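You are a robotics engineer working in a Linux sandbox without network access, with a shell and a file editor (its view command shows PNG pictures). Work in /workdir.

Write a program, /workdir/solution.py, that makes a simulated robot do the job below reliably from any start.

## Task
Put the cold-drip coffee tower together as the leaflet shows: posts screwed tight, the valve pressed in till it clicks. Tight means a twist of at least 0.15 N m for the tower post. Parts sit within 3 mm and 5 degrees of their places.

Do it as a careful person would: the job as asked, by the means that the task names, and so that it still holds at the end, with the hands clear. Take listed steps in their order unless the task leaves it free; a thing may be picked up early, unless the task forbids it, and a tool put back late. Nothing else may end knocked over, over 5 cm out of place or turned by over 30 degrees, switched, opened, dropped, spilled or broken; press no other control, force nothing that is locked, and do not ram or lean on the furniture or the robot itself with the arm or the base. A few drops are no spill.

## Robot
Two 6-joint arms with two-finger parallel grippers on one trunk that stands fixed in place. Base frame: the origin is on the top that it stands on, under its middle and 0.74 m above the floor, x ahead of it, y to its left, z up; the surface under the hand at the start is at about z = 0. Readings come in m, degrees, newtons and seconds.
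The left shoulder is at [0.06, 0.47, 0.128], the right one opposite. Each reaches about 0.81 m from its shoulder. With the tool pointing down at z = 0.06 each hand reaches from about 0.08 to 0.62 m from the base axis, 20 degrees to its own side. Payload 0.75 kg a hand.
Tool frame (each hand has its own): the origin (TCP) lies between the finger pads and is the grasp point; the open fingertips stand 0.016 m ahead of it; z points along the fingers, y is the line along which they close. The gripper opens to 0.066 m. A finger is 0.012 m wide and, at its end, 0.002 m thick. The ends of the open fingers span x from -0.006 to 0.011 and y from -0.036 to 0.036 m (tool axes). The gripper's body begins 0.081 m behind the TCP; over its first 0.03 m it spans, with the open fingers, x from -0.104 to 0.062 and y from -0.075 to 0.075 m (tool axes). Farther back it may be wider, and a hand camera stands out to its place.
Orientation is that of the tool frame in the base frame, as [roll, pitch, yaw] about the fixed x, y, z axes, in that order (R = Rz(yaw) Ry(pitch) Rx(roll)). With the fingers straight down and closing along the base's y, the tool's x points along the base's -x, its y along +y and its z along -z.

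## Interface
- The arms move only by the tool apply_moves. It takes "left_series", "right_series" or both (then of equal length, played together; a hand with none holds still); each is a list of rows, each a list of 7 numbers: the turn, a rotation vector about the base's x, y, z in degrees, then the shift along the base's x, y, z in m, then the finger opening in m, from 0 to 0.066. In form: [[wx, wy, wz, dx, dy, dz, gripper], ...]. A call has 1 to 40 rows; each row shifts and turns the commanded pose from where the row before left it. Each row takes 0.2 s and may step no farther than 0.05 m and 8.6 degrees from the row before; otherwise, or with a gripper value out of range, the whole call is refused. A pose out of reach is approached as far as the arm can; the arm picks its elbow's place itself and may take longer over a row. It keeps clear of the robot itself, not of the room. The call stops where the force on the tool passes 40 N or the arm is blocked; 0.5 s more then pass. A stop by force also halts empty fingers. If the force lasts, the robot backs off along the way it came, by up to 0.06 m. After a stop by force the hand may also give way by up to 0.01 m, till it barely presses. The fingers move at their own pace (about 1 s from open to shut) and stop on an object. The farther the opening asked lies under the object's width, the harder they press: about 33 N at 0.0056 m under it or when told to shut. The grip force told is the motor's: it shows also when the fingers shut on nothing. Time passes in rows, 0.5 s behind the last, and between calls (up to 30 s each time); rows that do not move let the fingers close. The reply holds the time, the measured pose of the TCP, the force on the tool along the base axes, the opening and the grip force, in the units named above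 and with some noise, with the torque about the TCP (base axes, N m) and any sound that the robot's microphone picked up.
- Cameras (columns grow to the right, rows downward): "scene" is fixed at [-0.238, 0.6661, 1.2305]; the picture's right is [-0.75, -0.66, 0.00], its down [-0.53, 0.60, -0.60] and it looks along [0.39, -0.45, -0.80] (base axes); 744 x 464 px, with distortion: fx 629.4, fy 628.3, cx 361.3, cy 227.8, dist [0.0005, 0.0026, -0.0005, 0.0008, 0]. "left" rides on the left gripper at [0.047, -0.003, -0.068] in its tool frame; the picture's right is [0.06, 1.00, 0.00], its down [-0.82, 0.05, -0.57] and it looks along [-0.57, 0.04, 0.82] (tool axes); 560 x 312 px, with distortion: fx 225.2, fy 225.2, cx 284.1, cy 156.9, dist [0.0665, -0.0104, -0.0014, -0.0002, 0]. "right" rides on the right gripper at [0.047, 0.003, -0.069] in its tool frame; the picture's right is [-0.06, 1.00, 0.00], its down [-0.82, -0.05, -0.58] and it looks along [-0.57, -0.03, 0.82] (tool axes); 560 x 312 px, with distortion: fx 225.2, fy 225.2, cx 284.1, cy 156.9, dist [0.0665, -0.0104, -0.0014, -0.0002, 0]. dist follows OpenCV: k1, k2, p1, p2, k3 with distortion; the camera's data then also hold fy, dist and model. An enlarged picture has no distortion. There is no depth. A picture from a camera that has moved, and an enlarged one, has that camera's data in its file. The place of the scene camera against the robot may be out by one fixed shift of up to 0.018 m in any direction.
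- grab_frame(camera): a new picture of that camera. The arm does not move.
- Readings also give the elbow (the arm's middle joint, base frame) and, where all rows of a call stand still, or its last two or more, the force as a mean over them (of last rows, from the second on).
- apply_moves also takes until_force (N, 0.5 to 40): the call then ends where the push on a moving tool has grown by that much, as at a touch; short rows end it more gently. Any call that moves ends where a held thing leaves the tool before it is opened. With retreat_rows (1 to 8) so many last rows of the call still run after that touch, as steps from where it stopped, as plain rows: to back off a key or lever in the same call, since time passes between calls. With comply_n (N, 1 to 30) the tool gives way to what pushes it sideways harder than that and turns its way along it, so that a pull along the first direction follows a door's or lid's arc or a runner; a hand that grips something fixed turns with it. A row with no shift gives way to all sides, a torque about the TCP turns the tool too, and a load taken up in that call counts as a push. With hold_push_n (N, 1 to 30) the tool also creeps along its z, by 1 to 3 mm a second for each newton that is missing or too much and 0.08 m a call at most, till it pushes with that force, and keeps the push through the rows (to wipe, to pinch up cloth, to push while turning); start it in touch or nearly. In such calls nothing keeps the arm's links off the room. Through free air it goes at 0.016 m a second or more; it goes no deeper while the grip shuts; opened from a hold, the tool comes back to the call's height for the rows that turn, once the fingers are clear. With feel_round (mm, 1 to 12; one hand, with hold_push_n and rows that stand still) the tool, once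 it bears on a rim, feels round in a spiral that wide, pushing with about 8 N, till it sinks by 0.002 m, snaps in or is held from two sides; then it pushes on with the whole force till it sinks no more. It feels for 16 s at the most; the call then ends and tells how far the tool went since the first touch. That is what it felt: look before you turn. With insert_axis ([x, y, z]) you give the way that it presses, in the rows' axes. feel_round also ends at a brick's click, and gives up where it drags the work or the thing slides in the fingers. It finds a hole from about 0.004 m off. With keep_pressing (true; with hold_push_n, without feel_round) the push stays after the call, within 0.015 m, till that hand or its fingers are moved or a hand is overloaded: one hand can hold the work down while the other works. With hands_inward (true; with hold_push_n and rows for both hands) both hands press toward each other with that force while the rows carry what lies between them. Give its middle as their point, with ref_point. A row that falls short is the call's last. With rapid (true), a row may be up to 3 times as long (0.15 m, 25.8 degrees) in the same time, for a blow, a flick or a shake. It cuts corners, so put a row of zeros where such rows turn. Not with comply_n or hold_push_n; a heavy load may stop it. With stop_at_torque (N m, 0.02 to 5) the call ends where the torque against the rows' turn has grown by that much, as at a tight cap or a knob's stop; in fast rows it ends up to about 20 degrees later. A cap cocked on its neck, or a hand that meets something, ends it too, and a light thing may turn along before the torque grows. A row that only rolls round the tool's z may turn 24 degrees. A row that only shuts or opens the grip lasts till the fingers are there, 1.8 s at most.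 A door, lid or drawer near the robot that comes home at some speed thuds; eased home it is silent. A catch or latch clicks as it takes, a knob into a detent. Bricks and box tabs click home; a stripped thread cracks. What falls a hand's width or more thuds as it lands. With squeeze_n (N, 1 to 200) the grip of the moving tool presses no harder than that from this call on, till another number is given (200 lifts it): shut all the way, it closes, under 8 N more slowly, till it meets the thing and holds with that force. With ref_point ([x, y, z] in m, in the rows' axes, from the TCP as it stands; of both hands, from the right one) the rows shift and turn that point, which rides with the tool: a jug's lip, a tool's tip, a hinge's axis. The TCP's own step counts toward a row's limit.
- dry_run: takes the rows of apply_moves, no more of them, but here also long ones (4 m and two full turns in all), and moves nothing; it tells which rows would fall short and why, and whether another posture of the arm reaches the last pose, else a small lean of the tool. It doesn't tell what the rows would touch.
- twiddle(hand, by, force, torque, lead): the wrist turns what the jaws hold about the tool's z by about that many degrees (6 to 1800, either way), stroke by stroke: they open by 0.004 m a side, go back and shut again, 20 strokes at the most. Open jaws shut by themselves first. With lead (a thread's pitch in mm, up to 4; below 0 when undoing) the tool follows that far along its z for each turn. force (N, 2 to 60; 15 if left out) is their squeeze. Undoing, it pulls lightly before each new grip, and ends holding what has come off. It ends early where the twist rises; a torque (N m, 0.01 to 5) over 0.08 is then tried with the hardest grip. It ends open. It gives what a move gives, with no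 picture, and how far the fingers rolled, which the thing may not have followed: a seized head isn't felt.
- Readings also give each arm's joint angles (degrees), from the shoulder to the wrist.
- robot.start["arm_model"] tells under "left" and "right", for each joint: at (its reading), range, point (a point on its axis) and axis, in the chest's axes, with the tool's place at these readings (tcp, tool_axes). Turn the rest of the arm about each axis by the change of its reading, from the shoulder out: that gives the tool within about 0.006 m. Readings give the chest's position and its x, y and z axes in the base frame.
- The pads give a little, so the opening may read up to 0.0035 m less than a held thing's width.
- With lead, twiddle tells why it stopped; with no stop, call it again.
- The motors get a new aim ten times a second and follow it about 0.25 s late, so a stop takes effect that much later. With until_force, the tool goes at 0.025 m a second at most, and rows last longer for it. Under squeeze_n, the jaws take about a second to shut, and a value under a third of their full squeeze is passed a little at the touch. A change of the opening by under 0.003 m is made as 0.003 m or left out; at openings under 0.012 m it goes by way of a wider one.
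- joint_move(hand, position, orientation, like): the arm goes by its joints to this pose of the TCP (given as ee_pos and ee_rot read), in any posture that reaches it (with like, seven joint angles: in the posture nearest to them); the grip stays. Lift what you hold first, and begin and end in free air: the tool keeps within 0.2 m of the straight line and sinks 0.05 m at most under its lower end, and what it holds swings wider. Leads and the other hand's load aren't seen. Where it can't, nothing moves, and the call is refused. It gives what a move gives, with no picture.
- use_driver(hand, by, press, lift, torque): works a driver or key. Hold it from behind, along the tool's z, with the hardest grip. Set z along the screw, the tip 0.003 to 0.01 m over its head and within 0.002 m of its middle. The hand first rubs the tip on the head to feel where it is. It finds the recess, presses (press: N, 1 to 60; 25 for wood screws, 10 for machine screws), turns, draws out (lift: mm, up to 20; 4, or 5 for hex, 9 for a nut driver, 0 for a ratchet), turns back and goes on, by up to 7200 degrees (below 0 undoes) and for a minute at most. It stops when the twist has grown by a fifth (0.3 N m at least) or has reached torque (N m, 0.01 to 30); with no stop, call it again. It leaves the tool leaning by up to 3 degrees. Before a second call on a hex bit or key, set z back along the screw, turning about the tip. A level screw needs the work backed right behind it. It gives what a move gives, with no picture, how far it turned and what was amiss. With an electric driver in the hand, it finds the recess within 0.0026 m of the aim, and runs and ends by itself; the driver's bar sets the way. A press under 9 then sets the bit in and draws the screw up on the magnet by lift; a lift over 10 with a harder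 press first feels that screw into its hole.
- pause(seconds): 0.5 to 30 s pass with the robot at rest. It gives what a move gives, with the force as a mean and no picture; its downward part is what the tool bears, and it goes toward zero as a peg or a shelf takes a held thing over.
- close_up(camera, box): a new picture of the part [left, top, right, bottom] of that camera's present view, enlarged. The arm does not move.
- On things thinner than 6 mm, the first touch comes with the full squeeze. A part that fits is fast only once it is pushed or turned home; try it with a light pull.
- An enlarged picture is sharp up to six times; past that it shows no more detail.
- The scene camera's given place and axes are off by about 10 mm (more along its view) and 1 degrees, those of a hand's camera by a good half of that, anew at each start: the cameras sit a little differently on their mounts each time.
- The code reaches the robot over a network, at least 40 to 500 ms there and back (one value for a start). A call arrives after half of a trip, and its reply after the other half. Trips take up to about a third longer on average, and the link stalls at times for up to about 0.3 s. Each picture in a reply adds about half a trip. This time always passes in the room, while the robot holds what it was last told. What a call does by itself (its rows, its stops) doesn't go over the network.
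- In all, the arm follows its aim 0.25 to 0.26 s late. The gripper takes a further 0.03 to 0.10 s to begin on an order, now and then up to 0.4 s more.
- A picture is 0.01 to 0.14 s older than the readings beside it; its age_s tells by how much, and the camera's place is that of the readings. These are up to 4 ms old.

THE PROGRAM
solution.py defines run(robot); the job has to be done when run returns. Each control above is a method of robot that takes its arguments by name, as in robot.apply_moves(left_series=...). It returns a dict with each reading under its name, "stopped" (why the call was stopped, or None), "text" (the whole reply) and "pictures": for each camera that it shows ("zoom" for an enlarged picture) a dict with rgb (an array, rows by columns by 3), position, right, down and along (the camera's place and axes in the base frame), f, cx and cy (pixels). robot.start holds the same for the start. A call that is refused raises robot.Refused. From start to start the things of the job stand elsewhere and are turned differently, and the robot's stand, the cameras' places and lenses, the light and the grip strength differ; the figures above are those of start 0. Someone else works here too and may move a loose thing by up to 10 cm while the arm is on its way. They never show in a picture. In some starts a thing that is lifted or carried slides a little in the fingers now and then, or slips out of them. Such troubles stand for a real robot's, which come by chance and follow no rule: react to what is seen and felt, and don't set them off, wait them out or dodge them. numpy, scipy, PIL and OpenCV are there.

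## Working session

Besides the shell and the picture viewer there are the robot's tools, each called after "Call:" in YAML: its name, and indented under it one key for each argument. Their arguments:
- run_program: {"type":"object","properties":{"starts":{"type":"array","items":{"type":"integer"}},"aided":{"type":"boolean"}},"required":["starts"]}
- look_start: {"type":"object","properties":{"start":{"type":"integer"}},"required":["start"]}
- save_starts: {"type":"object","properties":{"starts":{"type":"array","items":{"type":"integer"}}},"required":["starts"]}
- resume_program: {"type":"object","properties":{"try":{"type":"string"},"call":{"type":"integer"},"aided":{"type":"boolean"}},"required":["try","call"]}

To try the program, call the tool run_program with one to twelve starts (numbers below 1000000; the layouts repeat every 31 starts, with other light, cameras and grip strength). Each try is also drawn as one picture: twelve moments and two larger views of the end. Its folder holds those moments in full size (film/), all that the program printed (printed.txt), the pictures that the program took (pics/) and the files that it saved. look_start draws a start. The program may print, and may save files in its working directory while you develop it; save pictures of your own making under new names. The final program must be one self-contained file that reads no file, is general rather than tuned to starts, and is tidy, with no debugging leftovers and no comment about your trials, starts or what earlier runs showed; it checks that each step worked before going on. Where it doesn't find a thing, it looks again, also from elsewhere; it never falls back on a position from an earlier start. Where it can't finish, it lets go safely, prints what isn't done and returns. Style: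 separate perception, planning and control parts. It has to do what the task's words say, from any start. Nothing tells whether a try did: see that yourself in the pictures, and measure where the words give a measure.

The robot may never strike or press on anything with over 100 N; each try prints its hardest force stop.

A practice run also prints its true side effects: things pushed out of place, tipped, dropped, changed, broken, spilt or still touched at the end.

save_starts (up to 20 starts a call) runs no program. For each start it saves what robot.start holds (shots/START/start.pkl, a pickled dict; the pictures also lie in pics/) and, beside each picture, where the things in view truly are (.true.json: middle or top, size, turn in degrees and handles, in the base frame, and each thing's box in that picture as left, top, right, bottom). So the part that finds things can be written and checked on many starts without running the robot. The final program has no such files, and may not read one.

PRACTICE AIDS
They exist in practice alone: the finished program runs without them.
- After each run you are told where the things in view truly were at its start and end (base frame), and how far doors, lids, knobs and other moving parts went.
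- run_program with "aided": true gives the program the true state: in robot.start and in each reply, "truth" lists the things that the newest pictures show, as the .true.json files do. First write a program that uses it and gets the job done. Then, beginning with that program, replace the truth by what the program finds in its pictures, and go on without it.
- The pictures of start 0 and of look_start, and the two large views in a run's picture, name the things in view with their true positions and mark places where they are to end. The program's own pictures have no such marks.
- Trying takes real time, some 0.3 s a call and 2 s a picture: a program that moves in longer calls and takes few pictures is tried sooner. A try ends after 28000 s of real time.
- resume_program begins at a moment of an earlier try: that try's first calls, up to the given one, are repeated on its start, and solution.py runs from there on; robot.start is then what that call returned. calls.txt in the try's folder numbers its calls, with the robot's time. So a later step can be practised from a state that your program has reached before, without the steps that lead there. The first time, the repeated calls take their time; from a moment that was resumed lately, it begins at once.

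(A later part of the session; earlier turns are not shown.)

```bash
cd /workdir && cat src/45_world.py src/75_hand.py
```

```text
def camera_pose(picture):
    left, _, right = np.linalg.svd(np.column_stack([picture["right"], picture["down"], picture["along"]]))
    return frame(left @ right, picture["position"])


def doubt(along, up, lean, spin):
    """A doubt about a pose, from millimetres along and across a level face and degrees of lean and spin."""
    return np.array([along * MM, along * MM, up * MM, lean * DEG, lean * DEG, spin * DEG])


class Camera:
    """A camera's mount, on the stand or on a hand, and its lens."""

    def __init__(self, name, link, estimate):
        picture = link.reading["pictures"][name]
        self.lens = View(picture)
        self.white = self.lens.white
        self.mount = camera_pose(picture)
        if name in HANDS:
            self.mount = inverse(link.tool(name)) @ self.mount
        self.unknown = estimate.unknown(doubt(4.5, 7, 0.45, 0.45) if name in HANDS else doubt(13, 13, 0.9, 0.9))

    def box_round(self, points):
        """The part of the camera's view that shows the points (camera axes), in the view's proportions."""
        size = self.lens.size
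        pixels = self.lens.project(points[points[:, Z] > 0.02]).clip(0, size)
        if len(pixels) == 0:
            return [0, 0, *size.tolist()]
        half = size / 2 * np.clip(1.15 * np.max(np.ptp(pixels, axis=0) / size), 1 / 6, 1)
        middle = np.clip((pixels.min(axis=0) + pixels.max(axis=0)) / 2, half, size - half)
        return np.concatenate([middle - half, middle + half]).round().astype(int).tolist()


@dataclass(eq=False)
class Thing:
    """A thing on the table, in a hand or seated on another thing; or one whose place is not known."""
    shape: Shape
    bearer: object = None       # None for the table, a hand's name, or a Thing
    nominal: np.ndarray = None  # the pose of its pivot in the bearer's axes
    unknown: Unknown = None
    pivot: np.ndarray = None
    last_seen: np.ndarray = None
    turned: float = 0.0         # how far it has been screwed on

    @property
    def known(self):
        return self.nominal is not None

    @property
    def seated(self):
        return isinstance(self.bearer, Thing)

    def place_on(self, parent):
        return Place(Place(parent, self.nominal, self.unknown), shift(*-self.pivot))

    @property
    def local(self):
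        return self.place_on(None).pose


@dataclass(eq=False)
class Shot:
    """A view, with the places that the camera and the hands had when it was taken."""
    name: str
    view: View
    camera: Place
    stances: dict
    openings: dict
    verdicts: dict = field(default_factory=dict)


class World:
    """What is known of the things and of the robot's own flaws, and the means to find out more."""
    SLACK = np.diag(doubt(0.4, 0.4, 0.3, 0.3)) ** 2
    GATE = 45

    def __init__(self, link, shapes):
        self.link, self.estimate = link, Estimate()
        self.flaws = {hand: Flaws(hand, self.estimate) for hand in HANDS}
        self.cameras = {name: Camera(name, link, self.estimate) for name in ("scene", *HANDS)}
        self.finger_errors = {hand: self.estimate.unknown(doubt(0.5, 1.2, 0.5, 0.5)) for hand in HANDS}
        self.things = [Thing(shape) for shape in shapes]
        self._stances = {}

    # Where things are

    def links(self, hand):
        return self.flaws[hand].links(self.link.joints(hand))

    def tool(self, hand):
        return self.links(hand)[-1]

    def mount(self, name):
        return nudged(self.cameras[name].mount, self.cameras[name].unknown.value)

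    def pose(self, thing):
        """The pose of a thing, a hand or (for None) the table."""
        if isinstance(thing, Thing):
            return self.pose(thing.bearer) @ thing.local
        return self.tool(thing) if thing else np.eye(4)

    def centre(self, thing):
        return carry(self.pose(thing), thing.shape.centre[None])[0]

    def held_by(self, hand):
        return next((thing for thing in self.things if thing.bearer == hand), None)

    def root(self, thing):
        return self.root(thing.bearer) if thing.seated else thing

    def placed(self):
        return [thing for thing in self.things if self.root(thing).known]

    def lost(self):
        return [thing for thing in self.things if not thing.known]

    def assume(self, thing, pose, how_far, bearer=None, pivot=None):
        """Starts afresh on a thing's place: near this pose, borne by the bearer, turning about the pivot."""
        thing.bearer, thing.pivot = bearer, thing.shape.centre if pivot is None else pivot
        thing.nominal = inverse(self.pose(bearer)) @ pose @ shift(*thing.pivot)
        thing.unknown = self.estimate.unknown(how_far)

    def assume_loose(self, thing, pose, along, spin=3):
        """As `assume`, for a thing that stands flat on the table or else lies some other way."""
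        shelf_like = thing.shape in (DARK_SHELF, PALE_SHELF)
        if tilt_of(pose) < 7 * DEG and abs(pose[Z, 3]) < 10 * MM and not shelf_like:
            flat = shift(*pose[:2, 3]) @ turn(Z, np.arctan2(pose[Y, X], pose[X, X]))
            self.assume(thing, flat, doubt(along, 0.15, 0.08, spin), pivot=np.zeros(3))
        else:
            self.assume(thing, pose, doubt(along, min(along, 8), min(along, 6), max(spin, min(along, 6))))

    def loosen(self, thing, how_far):
        """Allows for a thing having moved a little on its bearer."""
        self.assume(thing, self.pose(thing), how_far, thing.bearer, thing.pivot)

    def loosen_on_table(self, thing, along):
        """Allows for a thing having been pushed by some millimetres."""
        if self.stands_flat(thing):
            self.assume_loose(thing, self.pose(thing), along, spin=0.5 * along)
        else:
            self.loosen(thing, doubt(along, 0.75 * along, 0.75 * along, 0.75 * along))

    def stands_flat(self, thing):
        pose = self.pose(thing)
        return thing.bearer is None and tilt_of(pose) < 1 * DEG and abs(pose[Z, 3]) < 2 * MM

    def lose(self, thing):
        thing.last_seen = self.centre(thing)
        thing.bearer = thing.nominal = None

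    def sum_up(self):
        """Closes the account of the shots so far; they can't be read again."""
        unknowns = [camera.unknown for camera in self.cameras.values()] + list(self.finger_errors.values())
        unknowns += [unknown for flaws in self.flaws.values() for unknown in (flaws.foot.unknown, flaws.offsets)]
        self.estimate.sum_up(unknowns + [thing.unknown for thing in self.things if thing.known])
        self._stances = {}

    # Taking pictures

    def photograph(self, name, points=None):
        """A close-up round the points (base frame), or of all that the camera sees."""
        camera = self.cameras[name]
        to_camera = inverse(self.pose(name if name in HANDS else None) @ self.mount(name))
        box = camera.box_round(np.zeros((0, 3)) if points is None else carry(to_camera, points))
        return self._shot(name, self.link.close_up(name, box))

    def panorama(self):
        """The whole work area as the scene camera sees it, put together from close-ups."""
        lens, pose = self.cameras["scene"].lens, self.mount("scene")
        corners = np.array(list(itertools.product(*WORK_AREA.T, (0, 0.12))))
        pixels = lens.project(carry(inverse(pose), corners)).clip(0, lens.size)
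        low, span = pixels.min(axis=0), np.ptp(pixels, axis=0)
        magnification = 950 * length(pose[:3, 3] - corners.mean(axis=0)) / lens.focal
        counts = np.ceil(span * magnification / lens.size - 0.25).clip(1).astype(int)
        tile = np.minimum(lens.size * (np.max(span / counts / lens.size) + 0.01), lens.size)
        starts = np.linspace(low, low + span - tile, counts.max()).clip(0, lens.size - tile)
        starts = [np.linspace(starts[0, k], starts[-1, k], counts[k]) for k in (X, Y)]
        boxes = [np.concatenate([start, start + tile]).astype(int).tolist() for start in itertools.product(*starts)]
        return self._shot("scene", mosaic([self.link.close_up("scene", box) for box in boxes]))

    def _shot(self, name, picture):
        for hand in HANDS:
            q = self.link.joints(hand)
            if hand not in self._stances or np.abs(q - self._stances[hand].q).max() > 0.2 * DEG:
                self._stances[hand] = Stance(self.flaws[hand], q, self.estimate)
        camera, view = self.cameras[name], View(picture)
        place = Place(self._stances.get(name), camera.mount, camera.unknown)
        view.balance(place.pose, camera.white)
        camera.white = view.white
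        return Shot(name, view, place, dict(self._stances), {hand: self.link.opening(hand) for hand in HANDS})

    def _place(self, thing, shot):
        if isinstance(thing, Thing):
            return thing.place_on(self._place(thing.bearer, shot))
        return shot.stances.get(thing)

    def surroundings(self, shot, but=None):
        """The robot and the known things as shapes and poses in the shot's camera axes."""
        items = FIXTURES + [(thing.shape, self._place(thing, shot).pose) for thing in self.placed() if thing is not but]
        for hand, stance in shot.stances.items():
            shapes = arm_shapes(self.flaws[hand].links(stance.q), shot.openings[hand])
            items += shapes[-2:] if hand == shot.name else shapes
        to_camera = inverse(shot.camera.pose)
        return [(shape, to_camera @ pose) for shape, pose in items]

    # Reading pictures

    def observe(self, shot, thing):
        """True if the shot shows the thing where it is expected, False if not, None if it can't tell."""
        if (thing, thing.unknown) not in shot.verdicts or not shot.verdicts[thing, thing.unknown]:
            shot.verdicts[thing, thing.unknown] = self._observe(shot, thing)
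        return shot.verdicts[thing, thing.unknown]

    def _observe(self, shot, thing):
        place, shape = self._place(thing, shot), thing.shape
        guess, spread = self.estimate.expect(shot.camera, place)
        points = carry(guess, shape.skin)
        if shot.view.shows(points).mean() < 0.2 or shot.view.focal * shape.radius < 13 * length(points[0]):
            return None
        blockers = [item for item in self.surroundings(shot, thing) if not item[0].clear]
        for slack in (self.SLACK, 30 * self.SLACK):
            match = match_shape(shot.view, shape, guess, spread + slack, blockers)
            if match is None or match.share < 0.25:
                return None
            if match.support > 0.55 and self.estimate.add(Sighting(shot.camera, place, match, thing), self.GATE):
                return True
            if match.share < 0.55:
                return None
        return False

    def review(self, shot, first=()):
        """Observes all known things, the given ones first and the largest next; returns the verdicts."""
        things = sorted(self.placed(), key=lambda thing: (thing not in first, thing.shape.clear, -thing.shape.radius))
        furniture = (LEAFLET, RACK, BLOCK)
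        return {thing: self.observe(shot, thing) for thing in things if thing.shape not in furniture}

    def look(self, name, things, around=()):
        """Takes a close-up of the things and of the points around, and reviews it."""
        points = np.vstack([carry(self.pose(thing), thing.shape.skin) for thing in things] + list(around))
        shot = self.photograph(name, points)
        return shot, self.review(shot, things)

    def look_harder(self, shots, thing, usual):
        """Searches the shots ever farther round a thing's place, beyond the usual doubt; True if it is seen."""
        for times in (2.5, 6):
            self.loosen(thing, usual * times)
            if any([self.observe(shot, thing) for shot in shots]):
                return True
        self.loosen(thing, usual)
        return False

    def observe_fingers(self, shot):
        """Ties a hand's camera to its fingertips."""
        ends, roots = fingers(shot.openings[shot.name])
        place = Place(shot.stances[shot.name], np.eye(4), self.finger_errors[shot.name])
        guess, spread = self.estimate.expect(shot.camera, place)
        match = match_shape(shot.view, ends, guess, spread + self.SLACK, [(roots, guess)])
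        return bool(match and match.support > 0.5
                    and self.estimate.add(Sighting(shot.camera, place, match, Thing(ends)), self.GATE))

    def find(self, shots, things=None, along=15):
        """Searches the shots for the lost things, and keeps each find that the shots bear out."""
        for shot in shots:
            lost = [thing for thing in things or self.things if not thing.known]
            if not lost:
                return
            view = View(shot.view.picture)
            view.white = shot.view.white
            for shape, pose in self.surroundings(shot):
                view.claim(shape, pose)
            for find in identify(view, shot.camera.pose, [thing.shape for thing in lost]):
                thing = next(thing for thing in lost if thing.shape is find.shape and not thing.known)
                self.assume_loose(thing, find.pose, along)
                self.confirm(sorted(shots, key=lambda other: other is not shot), [thing])

    def confirm(self, shots, things=None):
        """Forgets the things that the shots speak against."""
        for thing in things or self.placed():
            verdicts = [self.observe(shot, thing) for shot in shots]
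            if verdicts.count(False) > max(verdicts.count(True) - 1, 0):
                self.disown(thing)

    def disown(self, thing):
        """Forgets a find that turned out wrong, along with what was concluded from it."""
        self.estimate.sightings = [sighting for sighting in self.estimate.sightings
                                   if sighting.thing is not thing]
        self.lose(thing)
        self.estimate.solve(1)
class Hand:
    """One arm at work: it moves by the world's calibration and keeps the world up to date."""
    IN_GRIP = np.array([2 * MM, 0.7 * MM, 2 * MM, 2 * DEG, 4 * DEG, 2 * DEG])
    TOUCH, HARD_PUSH = 8.0, 34.0
    TIGHT = 0.2
    SHUT = 3 * MM
    TRIALS = np.array([(0, 0), (0, 0), (2, 0), (-1, 1.7), (-1, -1.7), (1.5, 2.6), (-3, 0), (1.5, -2.6)]) * MM

    def __init__(self, world, name):
        self.world, self.name = world, name
        self.arm, self.flaws = Arm(world.link, name), world.flaws[name]
        self.grasp = None
        self.parking = at_waist(FOLDED[1], 0)

    @property
    def tool(self):
        return self.world.tool(self.name)

    @property
    def held(self):
        return self.world.held_by(self.name)

    @property
    def parked(self):
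        return np.abs(self.arm.q - self.parking).max() < 3 * DEG

    def room(self, *but, caution=1):
        return Room(self.world, self.name, but, caution=caution)

    # Moving

    def travel(self, q, margin=20 * MM):
        """Goes to a posture by a free path; where there is none that keeps the margin, by a closer and slower one."""
        room, load = self.room(), self.held and (self.held.shape, self.held.local)
        for share in (1, 0.55, 0.25):
            if (path := route(room, self.arm.q, q, self.arm.opening, load, share * margin)) is not None:
                return self.arm.follow(path, 0.05 + 0.15 * share)
        raise Trouble(f"the {self.name} arm has no free path")

    def travel_to(self, tool):
        self.travel(self.flaws.readings(tool))

    def glide(self, tool, speed=0.06, free=True):
        """Moves the tool in a straight line."""
        nudge = nudge_between(self.tool, tool)
        count = int(max(length(nudge[:3]) / 0.015, length(nudge[3:]) / (5 * DEG))) + 1
        self.follow(nudged_many(self.tool, np.outer(np.arange(1, count + 1) / count, nudge)), speed, free)

    def follow(self, tools, speed, free):
        q = self.flaws.readings(tools)
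        steps = np.abs(np.diff(q, axis=0, prepend=self.arm.q[None]))
        if not np.all((q > JOINT_RANGE[:, 0]) & (q < JOINT_RANGE[:, 1]) & (steps < 60 * DEG)):
            raise Trouble(f"the {self.name} arm can't go straight on")
        self.arm.follow([q], speed, free)

    def settle(self, tool, within=0.7 * MM):
        """Glides to a pose and corrects what is left over."""
        for _ in range(5):
            self.glide(tool)
            error = nudge_between(self.tool, tool)
            if length(error[:2]) < within and abs(error[Z]) < 2.5 * MM and length(error[3:]) < 0.5 * DEG:
                return

    def rise(self, height):
        """Goes straight up, by the height or as far as the arm reaches."""
        tools = shift(z=np.linspace(height, 0, 8, endpoint=False)) @ self.tool
        within_reach = tools[np.isfinite(strain(self.flaws.readings(tools)))]
        if len(within_reach):
            self.glide(within_reach[0], 0.08)

    def swing(self, axis, angle):
        """Turns the hand about the z of a pose."""
        if length(nudge_between(axis @ turn(Y, np.pi), self.tool, True)[3:]) < 3 * DEG:
            self.arm.roll(-angle)
        else:
            spins = np.linspace(0, angle, int(abs(angle) / (4 * DEG)) + 2)[1:]
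            self.follow(axis @ turn(Z, spins) @ inverse(axis) @ self.tool, 0.2, False)

    def park(self):
        if not self.parked:
            self.travel(self.parking)

    def recover(self):
        """Gets the hand clear after a trouble; a thing that has left the fingers counts as lost."""
        if self.arm.grip == 0:
            self.arm.set_grip(0)
            if self.held and self.arm.opening < self.SHUT:
                self.world.lose(self.held)
            elif not self.held and self.arm.opening > self.SHUT:
                self.arm.set_grip(self.arm.opening + 0.01)
        if self.tool[Z, 3] < 0.36 and not self.parked:
            self.rise(0.05)

    # Looking

    def look(self, *things, around=()):
        """Looks at the things past the fingertips; returns the shot and the verdicts."""
        tips = carry(self.tool, np.array([[0, -0.5, 0], [0, 0.5, 0]]) * (self.arm.opening + 0.02) + FINGERTIP * UP)
        return self.world.look(self.name, things, [tips, *around])

    def look_from_afar(self, target, distance, seen_from, points=None, steepness=58):
        """Photographs the target from a posture unlike those listed, and lists that too; None if there is none."""
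        world, other = self.world, OTHER_HAND[self.name]
        blockers = [(thing.shape, world.pose(thing)) for thing in world.placed()
                    if thing.shape.distance(carry(inverse(world.pose(thing)), target[None]))[0] > 0.03]
        blockers += FIXTURES + arm_shapes(world.links(other), world.link.opening(other))
        q = viewpoint(self.room(), target, distance, steepness, blockers, seen_from)
        if q is None:
            return None
        self.travel(q, Room.FAR)
        seen_from.append(q)
        return world.photograph(self.name, points)

    def look_on(self, thing, support):
        """Looks from the side at a thing that the other hand holds over its support, and makes way again."""
        pose = self.world.pose(thing)
        points = carry(pose, np.vstack([thing.shape.skin, 0.06 * np.eye(3), -0.06 * np.eye(3)]))
        if shot := self.look_from_afar(pose[:3, 3], 0.24, [], points, steepness=30):
            self.world.loosen(thing, self.IN_GRIP)
            self.world.review(shot, [thing, support])
        self.park()

    # Taking and letting go

    def sight(self, thing):
        """Makes sure that a thing is still where it was; else it counts as lost."""
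        self.world.loosen_on_table(self.world.root(thing), 1.5 if thing.seated else 4)
        shot, verdicts = self.look(thing)
        if not verdicts[thing] and not self.world.look("scene", [thing])[1][thing]:
            self.world.lose(thing)
            raise Trouble(f"the {thing.shape.name} is not where it was")
        return shot

    def reach(self, thing, grasp, pose):
        """Brings the open fingers round a thing, looking twice on the way. `pose` gives the thing's spin."""
        def pinching():
            return nudged(pose, nudge_between(pose, self.world.pose(thing), thing.shape.round)) @ grasp.tool

        self.arm.set_grip(grasp.opening)
        standoffs = pinching() @ shift(z=-STANDOFF * np.array([2.4, 2, 1.6, 1.3, 1]))
        self.travel_to(standoffs[np.argmax(np.isfinite(self.room().cost(standoffs, grasp.opening)))])
        self.world.observe_fingers(self.sight(thing))
        self.settle(pinching() @ shift(z=-STANDOFF), 1.5 * MM)
        self.sight(thing)
        if not np.isfinite(way_costs(self.room(thing, caution=0.5), pinching()[None], grasp.opening, True)[0]):
            raise Trouble(f"there is no room to take the {thing.shape.name} this way")
        self.settle(pinching() @ shift(z=-0.016))
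        self.glide(pinching(), 0.04, free=False)
        if self.arm.push > self.TOUCH or length(nudge_between(self.tool, pinching())[:3]) > 6 * MM:
            self.glide(self.tool @ shift(z=-STANDOFF))
            raise Trouble(f"the fingers met something on the way to the {thing.shape.name}")

    def take(self, thing, grasp):
        world = self.world
        self.reach(thing, grasp, levelled(thing.shape, world.pose(thing)))
        self.pinch(thing, grasp)
        pose = world.pose(thing)
        aside = carry(inverse(self.tool) @ pose, grasp.point[None])[0, Y]
        world.assume(thing, shift(*-aside * self.tool[:3, Y]) @ pose, self.IN_GRIP, self.name, grasp.point)
        self.grasp = grasp

    def pinch(self, thing, grasp):
        self.arm.set_grip(0)
        if not self.has(grasp):
            self.arm.set_grip(grasp.opening)
            self.glide(self.tool @ shift(z=-STANDOFF))
            raise Trouble(f"the fingers missed the {thing.shape.name}")

    def has(self, grasp):
        return -4.5 * MM < self.arm.opening - grasp.width < 2 * MM

    def inspect(self):
        """Finds out how the held thing lies in the fingers now."""
        world, thing = self.world, self.held
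        if self.arm.opening < self.SHUT:
            raise Trouble(f"the {thing.shape.name} has slipped out")
        world.loosen(thing, self.IN_GRIP)
        shot, verdicts = self.look(thing)
        if verdicts[thing] or world.look_harder([shot], thing, self.IN_GRIP):
            return
        shot, verdicts = world.look("scene", [thing])
        if not verdicts[thing] and not world.look_harder([shot], thing, self.IN_GRIP):
            raise Trouble(f"the {thing.shape.name} can't be made out in the hand")

    def let_go(self):
        thing = self.held
        self.arm.set_grip(max(self.grasp.release, self.arm.opening + 6 * MM))
        self.world.assume_loose(thing, self.world.pose(thing), 6, spin=6)
        self.rise(0.05)

    # Setting down

    def aim(self, goal, height):
        """The tool pose that brings the held thing to a height over its goal."""
        pose = self.world.pose(self.held)
        nudge = nudge_between(pose, shift(z=height) @ goal, self.held.shape.round)
        return nudged(pose, nudge) @ inverse(self.held.local)

    def height_over(self, goal):
        return self.world.pose(self.held)[Z, 3] - goal[Z, 3]

    def bring(self, seat, overhead):
        """Carries the held thing to well over its seat; returns the height at which it is to be let go."""
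        world, thing = self.world, self.held
        for goal in placements(self.room(caution=0.4), thing, self.grasp, seat.pose(world), seat)[:4]:
            heights = np.linspace(max(overhead - goal[Z, 3], seat.depth + 0.02), seat.depth + 0.01, 8)
            tools = shift(z=heights) @ goal @ inverse(thing.local)
            try:
                self.travel_to(tools[np.argmin(np.maximum(strain(self.flaws.readings(tools)), 1))])
            except Interrupted:
                raise
            except Trouble:
                continue
            return goal[Z, 3] - seat.pose(world)[Z, 3]
        raise Trouble(f"the {thing.shape.name} can't be set down as it is held")

    def insert(self, seat, drop, helper):
        """Lines the held thing up with its seat and lowers it.

        Where it catches, the helping hand looks on, and it is tried again, also a little to the side.
        """
        world, thing, tower = self.world, self.held, self.world.root(seat.support)
        self.inspect()
        if self.height_over(seat.pose(world)) > seat.depth + 0.03:
            self.glide(self.aim(seat.pose(world), self.height_over(seat.pose(world))))
        for trial, aside in enumerate(self.TRIALS):
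            self.glide(self.aim(seat.pose(world), seat.depth + 8 * MM))
            self.inspect()
            if trial % 3 == 1:
                helper.look_on(thing, seat.support)
            world.look("scene", [thing, seat.support])
            goal = shift(*aside) @ seat.pose(world)
            self.settle(self.aim(goal, seat.depth + 3 * MM), 0.5 * MM)
            self.lower(goal, seat.depth, drop or -seat.proud - 0.015)
            self.inspect()
            if seat.takes(world, thing, drop):
                return
            self.rise(seat.depth + 4 * MM - self.height_over(goal))
            world.loosen_on_table(tower, 1.5)
        raise Trouble(f"the {thing.shape.name} doesn't go into its place")

    def put_down(self, rest):
        """Sets the held thing on the table, by feel."""
        self.bring(rest, 0.07)
        self.settle(self.aim(rest.local, 0.03), 2 * MM)
        self.lower(rest.local, 0, -0.02)
        self.let_go()

    def lower(self, goal, depth, until):
        """Lowers the held thing in short steps, till it is at this height or something bears it."""
        wanted = self.height_over(goal)
        while wanted > until:
            wanted = max(wanted - (8 * MM if 10 * MM < wanted < depth - 4 * MM else 3 * MM), until)
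            self.glide(self.aim(goal, wanted), 0.03, free=False)
            if self.arm.push > self.TOUCH:
                return

    # Fastening

    def screw(self, post, stroke):
        """Turns a post down, stroke by stroke, till its thread has run out and the wrist has felt it tight."""
        def axis():
            return shift(*self.world.pose(post)[:3, 3])

        self.reach(post, stroke.entry, axis())
        self.glide(axis() @ stroke.grasp.tool)
        lean, limit = stroke.grasp.lean * DEG, max(post.turned, THREAD) + 400 * DEG
        spin, firm = 0.0, 0
        while post.turned < THREAD + 70 * DEG + lean or (firm < 2 and post.turned < limit):
            self.swing(axis(), stroke.back - spin)
            self.world.loosen(post, doubt(0.2, 1, 0.2, 1))
            self.sight(post)
            self.settle(axis() @ turn(Z, stroke.back) @ stroke.grasp.tool)
            self.pinch(post, stroke.grasp)
            sweep = min(stroke.sweep, max(THREAD - post.turned, 0) + 45 * DEG)
            firm += self.wind(post, axis(), sweep, self.TIGHT * np.cos(lean))
            spin = stroke.back - sweep
            self.arm.set_grip(stroke.grasp.opening)
        self.swing(axis(), -spin)
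        self.glide(axis() @ stroke.entry.tool)
        self.glide(self.tool @ shift(z=-STANDOFF))
        if not firm:
            raise Trouble("the post doesn't get tight")

    def wind(self, post, axis, sweep, tight):
        """Turns a pinched post, briskly while it runs free; tells whether it was felt to be tight."""
        firm = False
        while sweep > 0:
            piece = min(sweep, np.clip(THREAD - 40 * DEG - post.turned, 15 * DEG, 110 * DEG))
            self.swing(axis, -piece)
            sweep, post.turned = sweep - piece, post.turned + piece
            firm |= post.turned > THREAD - 45 * DEG and self.arm.twist > tight
        return firm

    def press(self, thing, point, tool):
        """Presses on a point of a thing with the shut fingers, ever harder, till a click is heard."""
        link = self.world.link
        self.arm.set_grip(0)
        self.travel_to(shift(z=0.03) @ tool)
        self.world.loosen(thing, doubt(1, 1.5, 1, 1))
        self.sight(thing)
        tool = frame(tool[:3, :3], carry(self.world.pose(thing), point[None])[0]) @ shift(*-POKE_POINT)
        self.settle(shift(z=0.014) @ tool)
        self.glide(shift(z=0.006) @ tool, 0.03, free=False)
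        clicks, depth = link.clicks, -0.004
        while link.clicks == clicks and self.arm.push < self.HARD_PUSH and depth < 0.07:
            self.arm.strain_toward(self.flaws.readings(shift(z=-depth) @ tool))
            depth += np.interp(self.arm.push, (15, self.HARD_PUSH), (2.5 * MM, 1 * MM))
        self.rise(0.04)
```

```bash
cd /workdir && cat src/54_grasps.py src/56_errands.py
```

```text
@dataclass(frozen=True)
class Pinch:
    """A place at which a part can be taken, in millimetres; the fingertips go `reach` past it."""
    height: float
    width: float
    reach: float = 5
    at: tuple = (0, 0)
    yaws: tuple = tuple(range(0, 360, 15))
    cost: float = 0.0
    on_pad: float = 2       # where along the tool's x the pads meet the part


SHELF_PINCHES = [Pinch(8, 56, 4, (-26, 0), (0, 180), 0.2), Pinch(8, 56, 4, (26, 0), (0, 180), 0.2),
                 Pinch(8, 32, 4, (0, 43), (90, 270)), Pinch(8, 32, 4, (0, 62), (90, 270), 0.7)]
PINCHES = {
    CARAFE: [Pinch(64, 54, 6)],
    FUNNEL: [Pinch(14, 58)],
    DARK_SHELF: SHELF_PINCHES,
    POST: [Pinch(74, 22, 8, on_pad=0), Pinch(50, 22, 8, cost=1.5, on_pad=0)],
    CUP: [Pinch(64, 54, 7), Pinch(40, 54, 7, cost=1.5)],
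    STONE: [Pinch(38.5, 12, 4)],
    DISH: [Pinch(14, 58)],
    PALE_SHELF: SHELF_PINCHES,
    VALVE: [Pinch(33, 48)],
    FLASK: [Pinch(73, 54)],
    LID: [Pinch(23, 18, 4), Pinch(10.5, 56, 3, cost=2)],
}
STANDOFF = 45 * MM


@dataclass(frozen=True)
class Grasp:
    """A way to hold a part: the tool leans about the line between the pads, away from the part's axis."""
    pinch: Pinch
    lean: float
    yaw: float

    @property
    def width(self):
        return self.pinch.width * MM

    @property
    def opening(self):
        return min(self.width + 14 * MM, FULLY_OPEN)

    @property
    def release(self):
        return self.width + 6 * MM

    @property
    def point(self):
        return np.array([*self.pinch.at, self.pinch.height]) * MM

    def tool(self):
        """The tool's pose in the part's axes."""
        return (shift(*self.point) @ turn(Z, self.yaw * DEG) @ turn(Y, (180 - self.lean) * DEG)
                @ shift(-self.pinch.on_pad * MM, 0, self.pinch.reach * MM - FINGERTIP))


@functools.cache
def grasps_of(shape):
    """All the grasps that the open hand can come to, along its own axis, without touching the part."""
    grasps = []
    for pinch, lean in itertools.product(PINCHES[shape], range(-170, 181, 10)):
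        for yaws in [pinch.yaws] if shape.round else [(yaw,) for yaw in pinch.yaws]:
            grasp = Grasp(pinch, lean, yaws[0])
            hand = np.vstack([part.skin for part in (GRIPPER_BODY, *fingers(grasp.opening))])
            hand = np.vstack([hand - back * UP for back in (0, 0.015, 0.03)])
            if shape.distance(carry(grasp.tool, hand[length(hand) < 0.15])).min() > 2 * MM:
                grasps += [Grasp(pinch, lean, yaw) for yaw in yaws]
    return grasps


def levelled(shape, pose):
    """A round part's pose, spun about its axis so that its y is level."""
    if not shape.round or abs(pose[Z, Z]) > 0.995:
        return pose
    return pose @ turn(Z, np.arctan2(pose[Z, Y], pose[Z, X]))


def way_costs(room, tools, opening, taking):
    """The cost of working at each tool pose and of rising from it; in taking, also of coming along its axis."""
    slant = np.arccos(np.clip(-tools[:, Z, Z], -1, 1))
    costs = np.where(slant < 75 * DEG, (slant / (40 * DEG)) ** 2, np.inf)
    ways = [(tools, 1), (shift(z=0.03) @ tools, 0.3)]
    if taking:
        costs[np.abs(tools[:, Z, Y]) > 0.3] = np.inf
        ways += [(tools @ shift(z=-back), 0.15) for back in (STANDOFF, STANDOFF / 2)]
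    for way, weight in ways:
        rows = np.flatnonzero(np.isfinite(costs))
        costs[rows] += weight * room.cost(way[rows], opening)
    return costs


def grasp_costs(room, shape, pose, taking):
    """The cost of each of a shape's grasps, for taking it from this pose or for putting it there."""
    costs = []
    for pinch, grasps in itertools.groupby(grasps_of(shape), lambda grasp: grasp.pinch):
        grasps = list(grasps)
        tools = pose @ np.array([grasp.tool for grasp in grasps])
        costs.append(pinch.cost / 2 + way_costs(room, tools, grasps[0].opening if taking else grasps[0].release, taking))
    return np.concatenate(costs)


def best_of_like(shape, costs):
    """For each grasp, the least cost among those that hold the part alike; more if there is little choice."""
    if not shape.round:
        return costs
    alike = costs.reshape(-1, len(Pinch.yaws))
    return np.repeat(alike.min(axis=1) + 2 / np.maximum(np.isfinite(alike).sum(axis=1), 1) ** 2, len(Pinch.yaws))


@dataclass(frozen=True)
class Seat:
    """Where a part is let go: a pose on its support (None for the table), into which it goes by `depth`."""
    support: object
    local: np.ndarray
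    depth: float
    drops: tuple = (0.0,)       # the heights from which it may fall into place
    twist: float = 0.0          # how far it is turned clockwise before it is let go
    proud: float = 0.0          # how much deeper it goes when it is screwed or pressed home

    @property
    def twists(self):
        return [turn(Z, -twist) for twist in {0, self.twist / 2, self.twist}]

    def pose(self, world):
        return world.pose(self.support) @ self.local

    def takes(self, world, thing, drop=0.0):
        """Whether the thing is in this seat, or the drop above it."""
        error = nudge_between(shift(z=drop) @ self.pose(world), world.pose(thing), thing.shape.round)
        level = -self.proud - 6 * MM < error[Z] < min(3.5 * MM, self.depth / 2)
        return level and length(error[:2]) < 5 * MM and length(error[3:]) < 5 * DEG


DROP_COST = 150


def seating_costs(room, shape, pose, seat):
    """The cost of each of a shape's grasps, for putting it on the seat, which is at this pose."""
    costs = [np.mean([grasp_costs(room, shape, shift(z=drop) @ pose @ twist, False) for twist in seat.twists], axis=0)
             + DROP_COST * drop for drop in seat.drops]
    return best_of_like(shape, np.min(costs, axis=0))


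def placements(room, thing, grasp, pose, seat):
    """The poses, best first, at which a held thing can be let go on the seat, spun any way that is alike."""
    spins = np.arange(0, 360 if thing.shape.round else 1, 7.5) * DEG
    goals = np.concatenate([shift(z=drop) @ pose @ turn(Z, spins) for drop in seat.drops])
    costs = np.mean([way_costs(room, goals @ twist @ inverse(thing.local), grasp.release, False)
                     for twist in seat.twists], axis=0) + DROP_COST * np.repeat(seat.drops, len(spins))
    return goals[np.argsort(costs)[:np.isfinite(costs).sum()]]


@dataclass(frozen=True)
class Stroke:
    """A way to turn a standing post: come to it by `entry`, change to `grasp`, and swing about the post."""
    entry: Grasp
    grasp: Grasp
    back: float         # how far it can swing counterclockwise from the grasp's yaw
    sweep: float        # and then clockwise
    cost: float


TURNING_PINCHES = [PINCHES[POST][0], PINCHES[POST][1], Pinch(26, 22, 8, on_pad=0)]


def best_stroke(room, pose):
    """The stroke that gets most turning done. The pose of the post must not be spun."""
    yaw = bearing(room.hand, pose[:3, 3]) / DEG
    entries = [Grasp(TURNING_PINCHES[0], lean, yaw) for lean in range(0, 70, 10)]
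    costs = way_costs(room, pose @ np.array([entry.tool for entry in entries]), entries[0].opening, True)
    entry, spins = entries[costs.argmin()], np.arange(-165, 166, 5) * DEG
    strokes = [Stroke(entry, entry, 0, 0, np.inf)]
    for pinch, lean in itertools.product(TURNING_PINCHES, (0, 15, 25, 35, 45, 55)):
        grasp = Grasp(pinch, lean, yaw)
        if (lean > 0 and pinch is TURNING_PINCHES[-1]) or strokes[-1].sweep > 1.5 * np.pi:
            continue
        tools = pose @ turn(Z, spins) @ grasp.tool
        steady = np.append(np.abs(np.diff(room.flaws.readings(tools), axis=0)).max(axis=1) < 15 * DEG, True)
        runs, _ = ndimage.label(np.isfinite(room.cost(tools, grasp.opening)) & steady)
        free = spins[(runs == runs[len(spins) // 2]) & (runs > 0)]
        if len(free) > 6:
            cost = costs.min() + 2 * np.pi / np.ptp(free) + lean / 40 + pinch.cost / 10
            strokes.append(Stroke(entry, grasp, free.max(), np.ptp(free), cost))
    return min(strokes, key=lambda stroke: stroke.cost)


POKE_POINT = np.array([3 * MM, 0, FINGERTIP])


def best_poke(room, point):
    """The cost and the tool pose for pressing down on a point with the shut fingers."""
    lean, aside = np.array(list(itertools.product(range(0, 70, 10), range(-45, 46, 15)))).T * DEG
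    tools = shift(*point) @ turn(Z, bearing(room.hand, point) + aside) @ turn(Y, np.pi - lean) @ shift(*-POKE_POINT)
    costs = way_costs(room, shift(z=7 * MM) @ tools, 0, False) + 0.1 * np.abs(aside)
    return costs.min(), tools[costs.argmin()]


@dataclass(eq=False)
class Errand:
    """A hand takes a thing by a grasp and sets it on a seat."""
    cost: float
    hand: str
    thing: Thing
    grasp: Grasp
    seat: Seat


DETOUR_COST = 4.5


def rests(world, thing):
    """Seats on free parts of the table, at the most upright attitude in which the thing rests safely."""
    shape = thing.shape
    spots = np.array(list(itertools.product(np.arange(0.13, 0.52, 0.02), np.arange(-0.4, 0.41, 0.02), [0.01])))
    others = FIXTURES + [(other.shape, world.pose(other)) for other in world.placed() if other is not thing]
    space = np.min([other.distance(carry(inverse(pose), spots)) for other, pose in others], axis=0) - shape.radius
    chosen = []
    for k in np.argsort(0.03 * length(spots - [0.3, 0, 0]) - np.minimum(space, 0.06)):
        if space[k] > 0.01 and all(length(spots[k] - other) > 0.1 for other in chosen):
            chosen.append(spots[k])
    ways = attitudes(shape, [resting_tilts(shape)[shape is VALVE]])[::4]
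    return [Seat(None, shift(*spot[:2]) @ way, 0.01) for spot in chosen[:10 if len(ways) == 1 else 5] for way in ways]


def dislikes(failures, hand, shape):
    """An extra cost for each of a shape's grasps that is like one that has failed."""
    turns = np.array([grasp.tool[:3, :3] for grasp in grasps_of(shape)])
    unlike = [3 - np.sum(turns * errand.grasp.tool[:3, :3], axis=(1, 2))
              for errand in failures if errand.hand == hand and errand.thing.shape is shape]
    return sum(0.3 + 1.5 * np.exp(-5 * difference) for difference in unlike)


class Dispatcher:
    """Chooses by which hand and grasp, and by way of which rest on the table, a part gets to its seat."""

    def __init__(self, world, rooms, shape, seat):
        self.world, self.rooms, self.shape, self.seat = world, rooms, shape, seat
        self.seating = self._setting(seat)

    def _setting(self, seat):
        return {hand: seating_costs(room, self.shape, seat.pose(self.world), seat) for hand, room in self.rooms.items()}

    def _taking(self, pose):
        return {hand: grasp_costs(room, self.shape, levelled(self.shape, pose), True) for hand, room in self.rooms.items()}

    def _onward(self, rest):
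        return min((costs + self.seating[hand]).min() for hand, costs in self._taking(rest.local).items())

    def _best(self, thing, taking, seat, setting, extra=0):
        costs = np.array([taking[hand] + setting[hand] for hand in HANDS]) + extra
        row, column = np.unravel_index(costs.argmin(), costs.shape)
        return Errand(costs[row, column], HANDS[row], thing, grasps_of(self.shape)[column], seat)

    def errand(self, thing, failures):
        """The best errand for a thing that lies about; its cost is infinite if there is none."""
        taking = {hand: costs + dislikes(failures, hand, self.shape)
                  for hand, costs in self._taking(self.world.pose(thing)).items()}
        best = self._best(thing, taking, self.seat, self.seating)
        least = sum(min(costs.min() for costs in part.values()) for part in (taking, self.seating))
        for rest in rests(self.world, thing):
            if best.cost > least + DETOUR_COST and np.isfinite(onward := self._onward(rest)):
                detour = self._best(thing, taking, rest, self._setting(rest), onward + DETOUR_COST)
                best = min(best, detour, key=lambda errand: errand.cost)
        return best

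    def ways_down(self, thing, grasp):
        """The rests on which a held thing can be put down, best first."""
        column, options = grasps_of(self.shape).index(grasp), []
        for rest in rests(self.world, thing):
            cost = seating_costs(self.rooms[thing.bearer], self.shape, rest.local, rest)[column]
            if np.isfinite(cost):
                options.append((cost + min(self._onward(rest), 30), rest))
        return [rest for _, rest in sorted(options, key=lambda option: option[0])]
```

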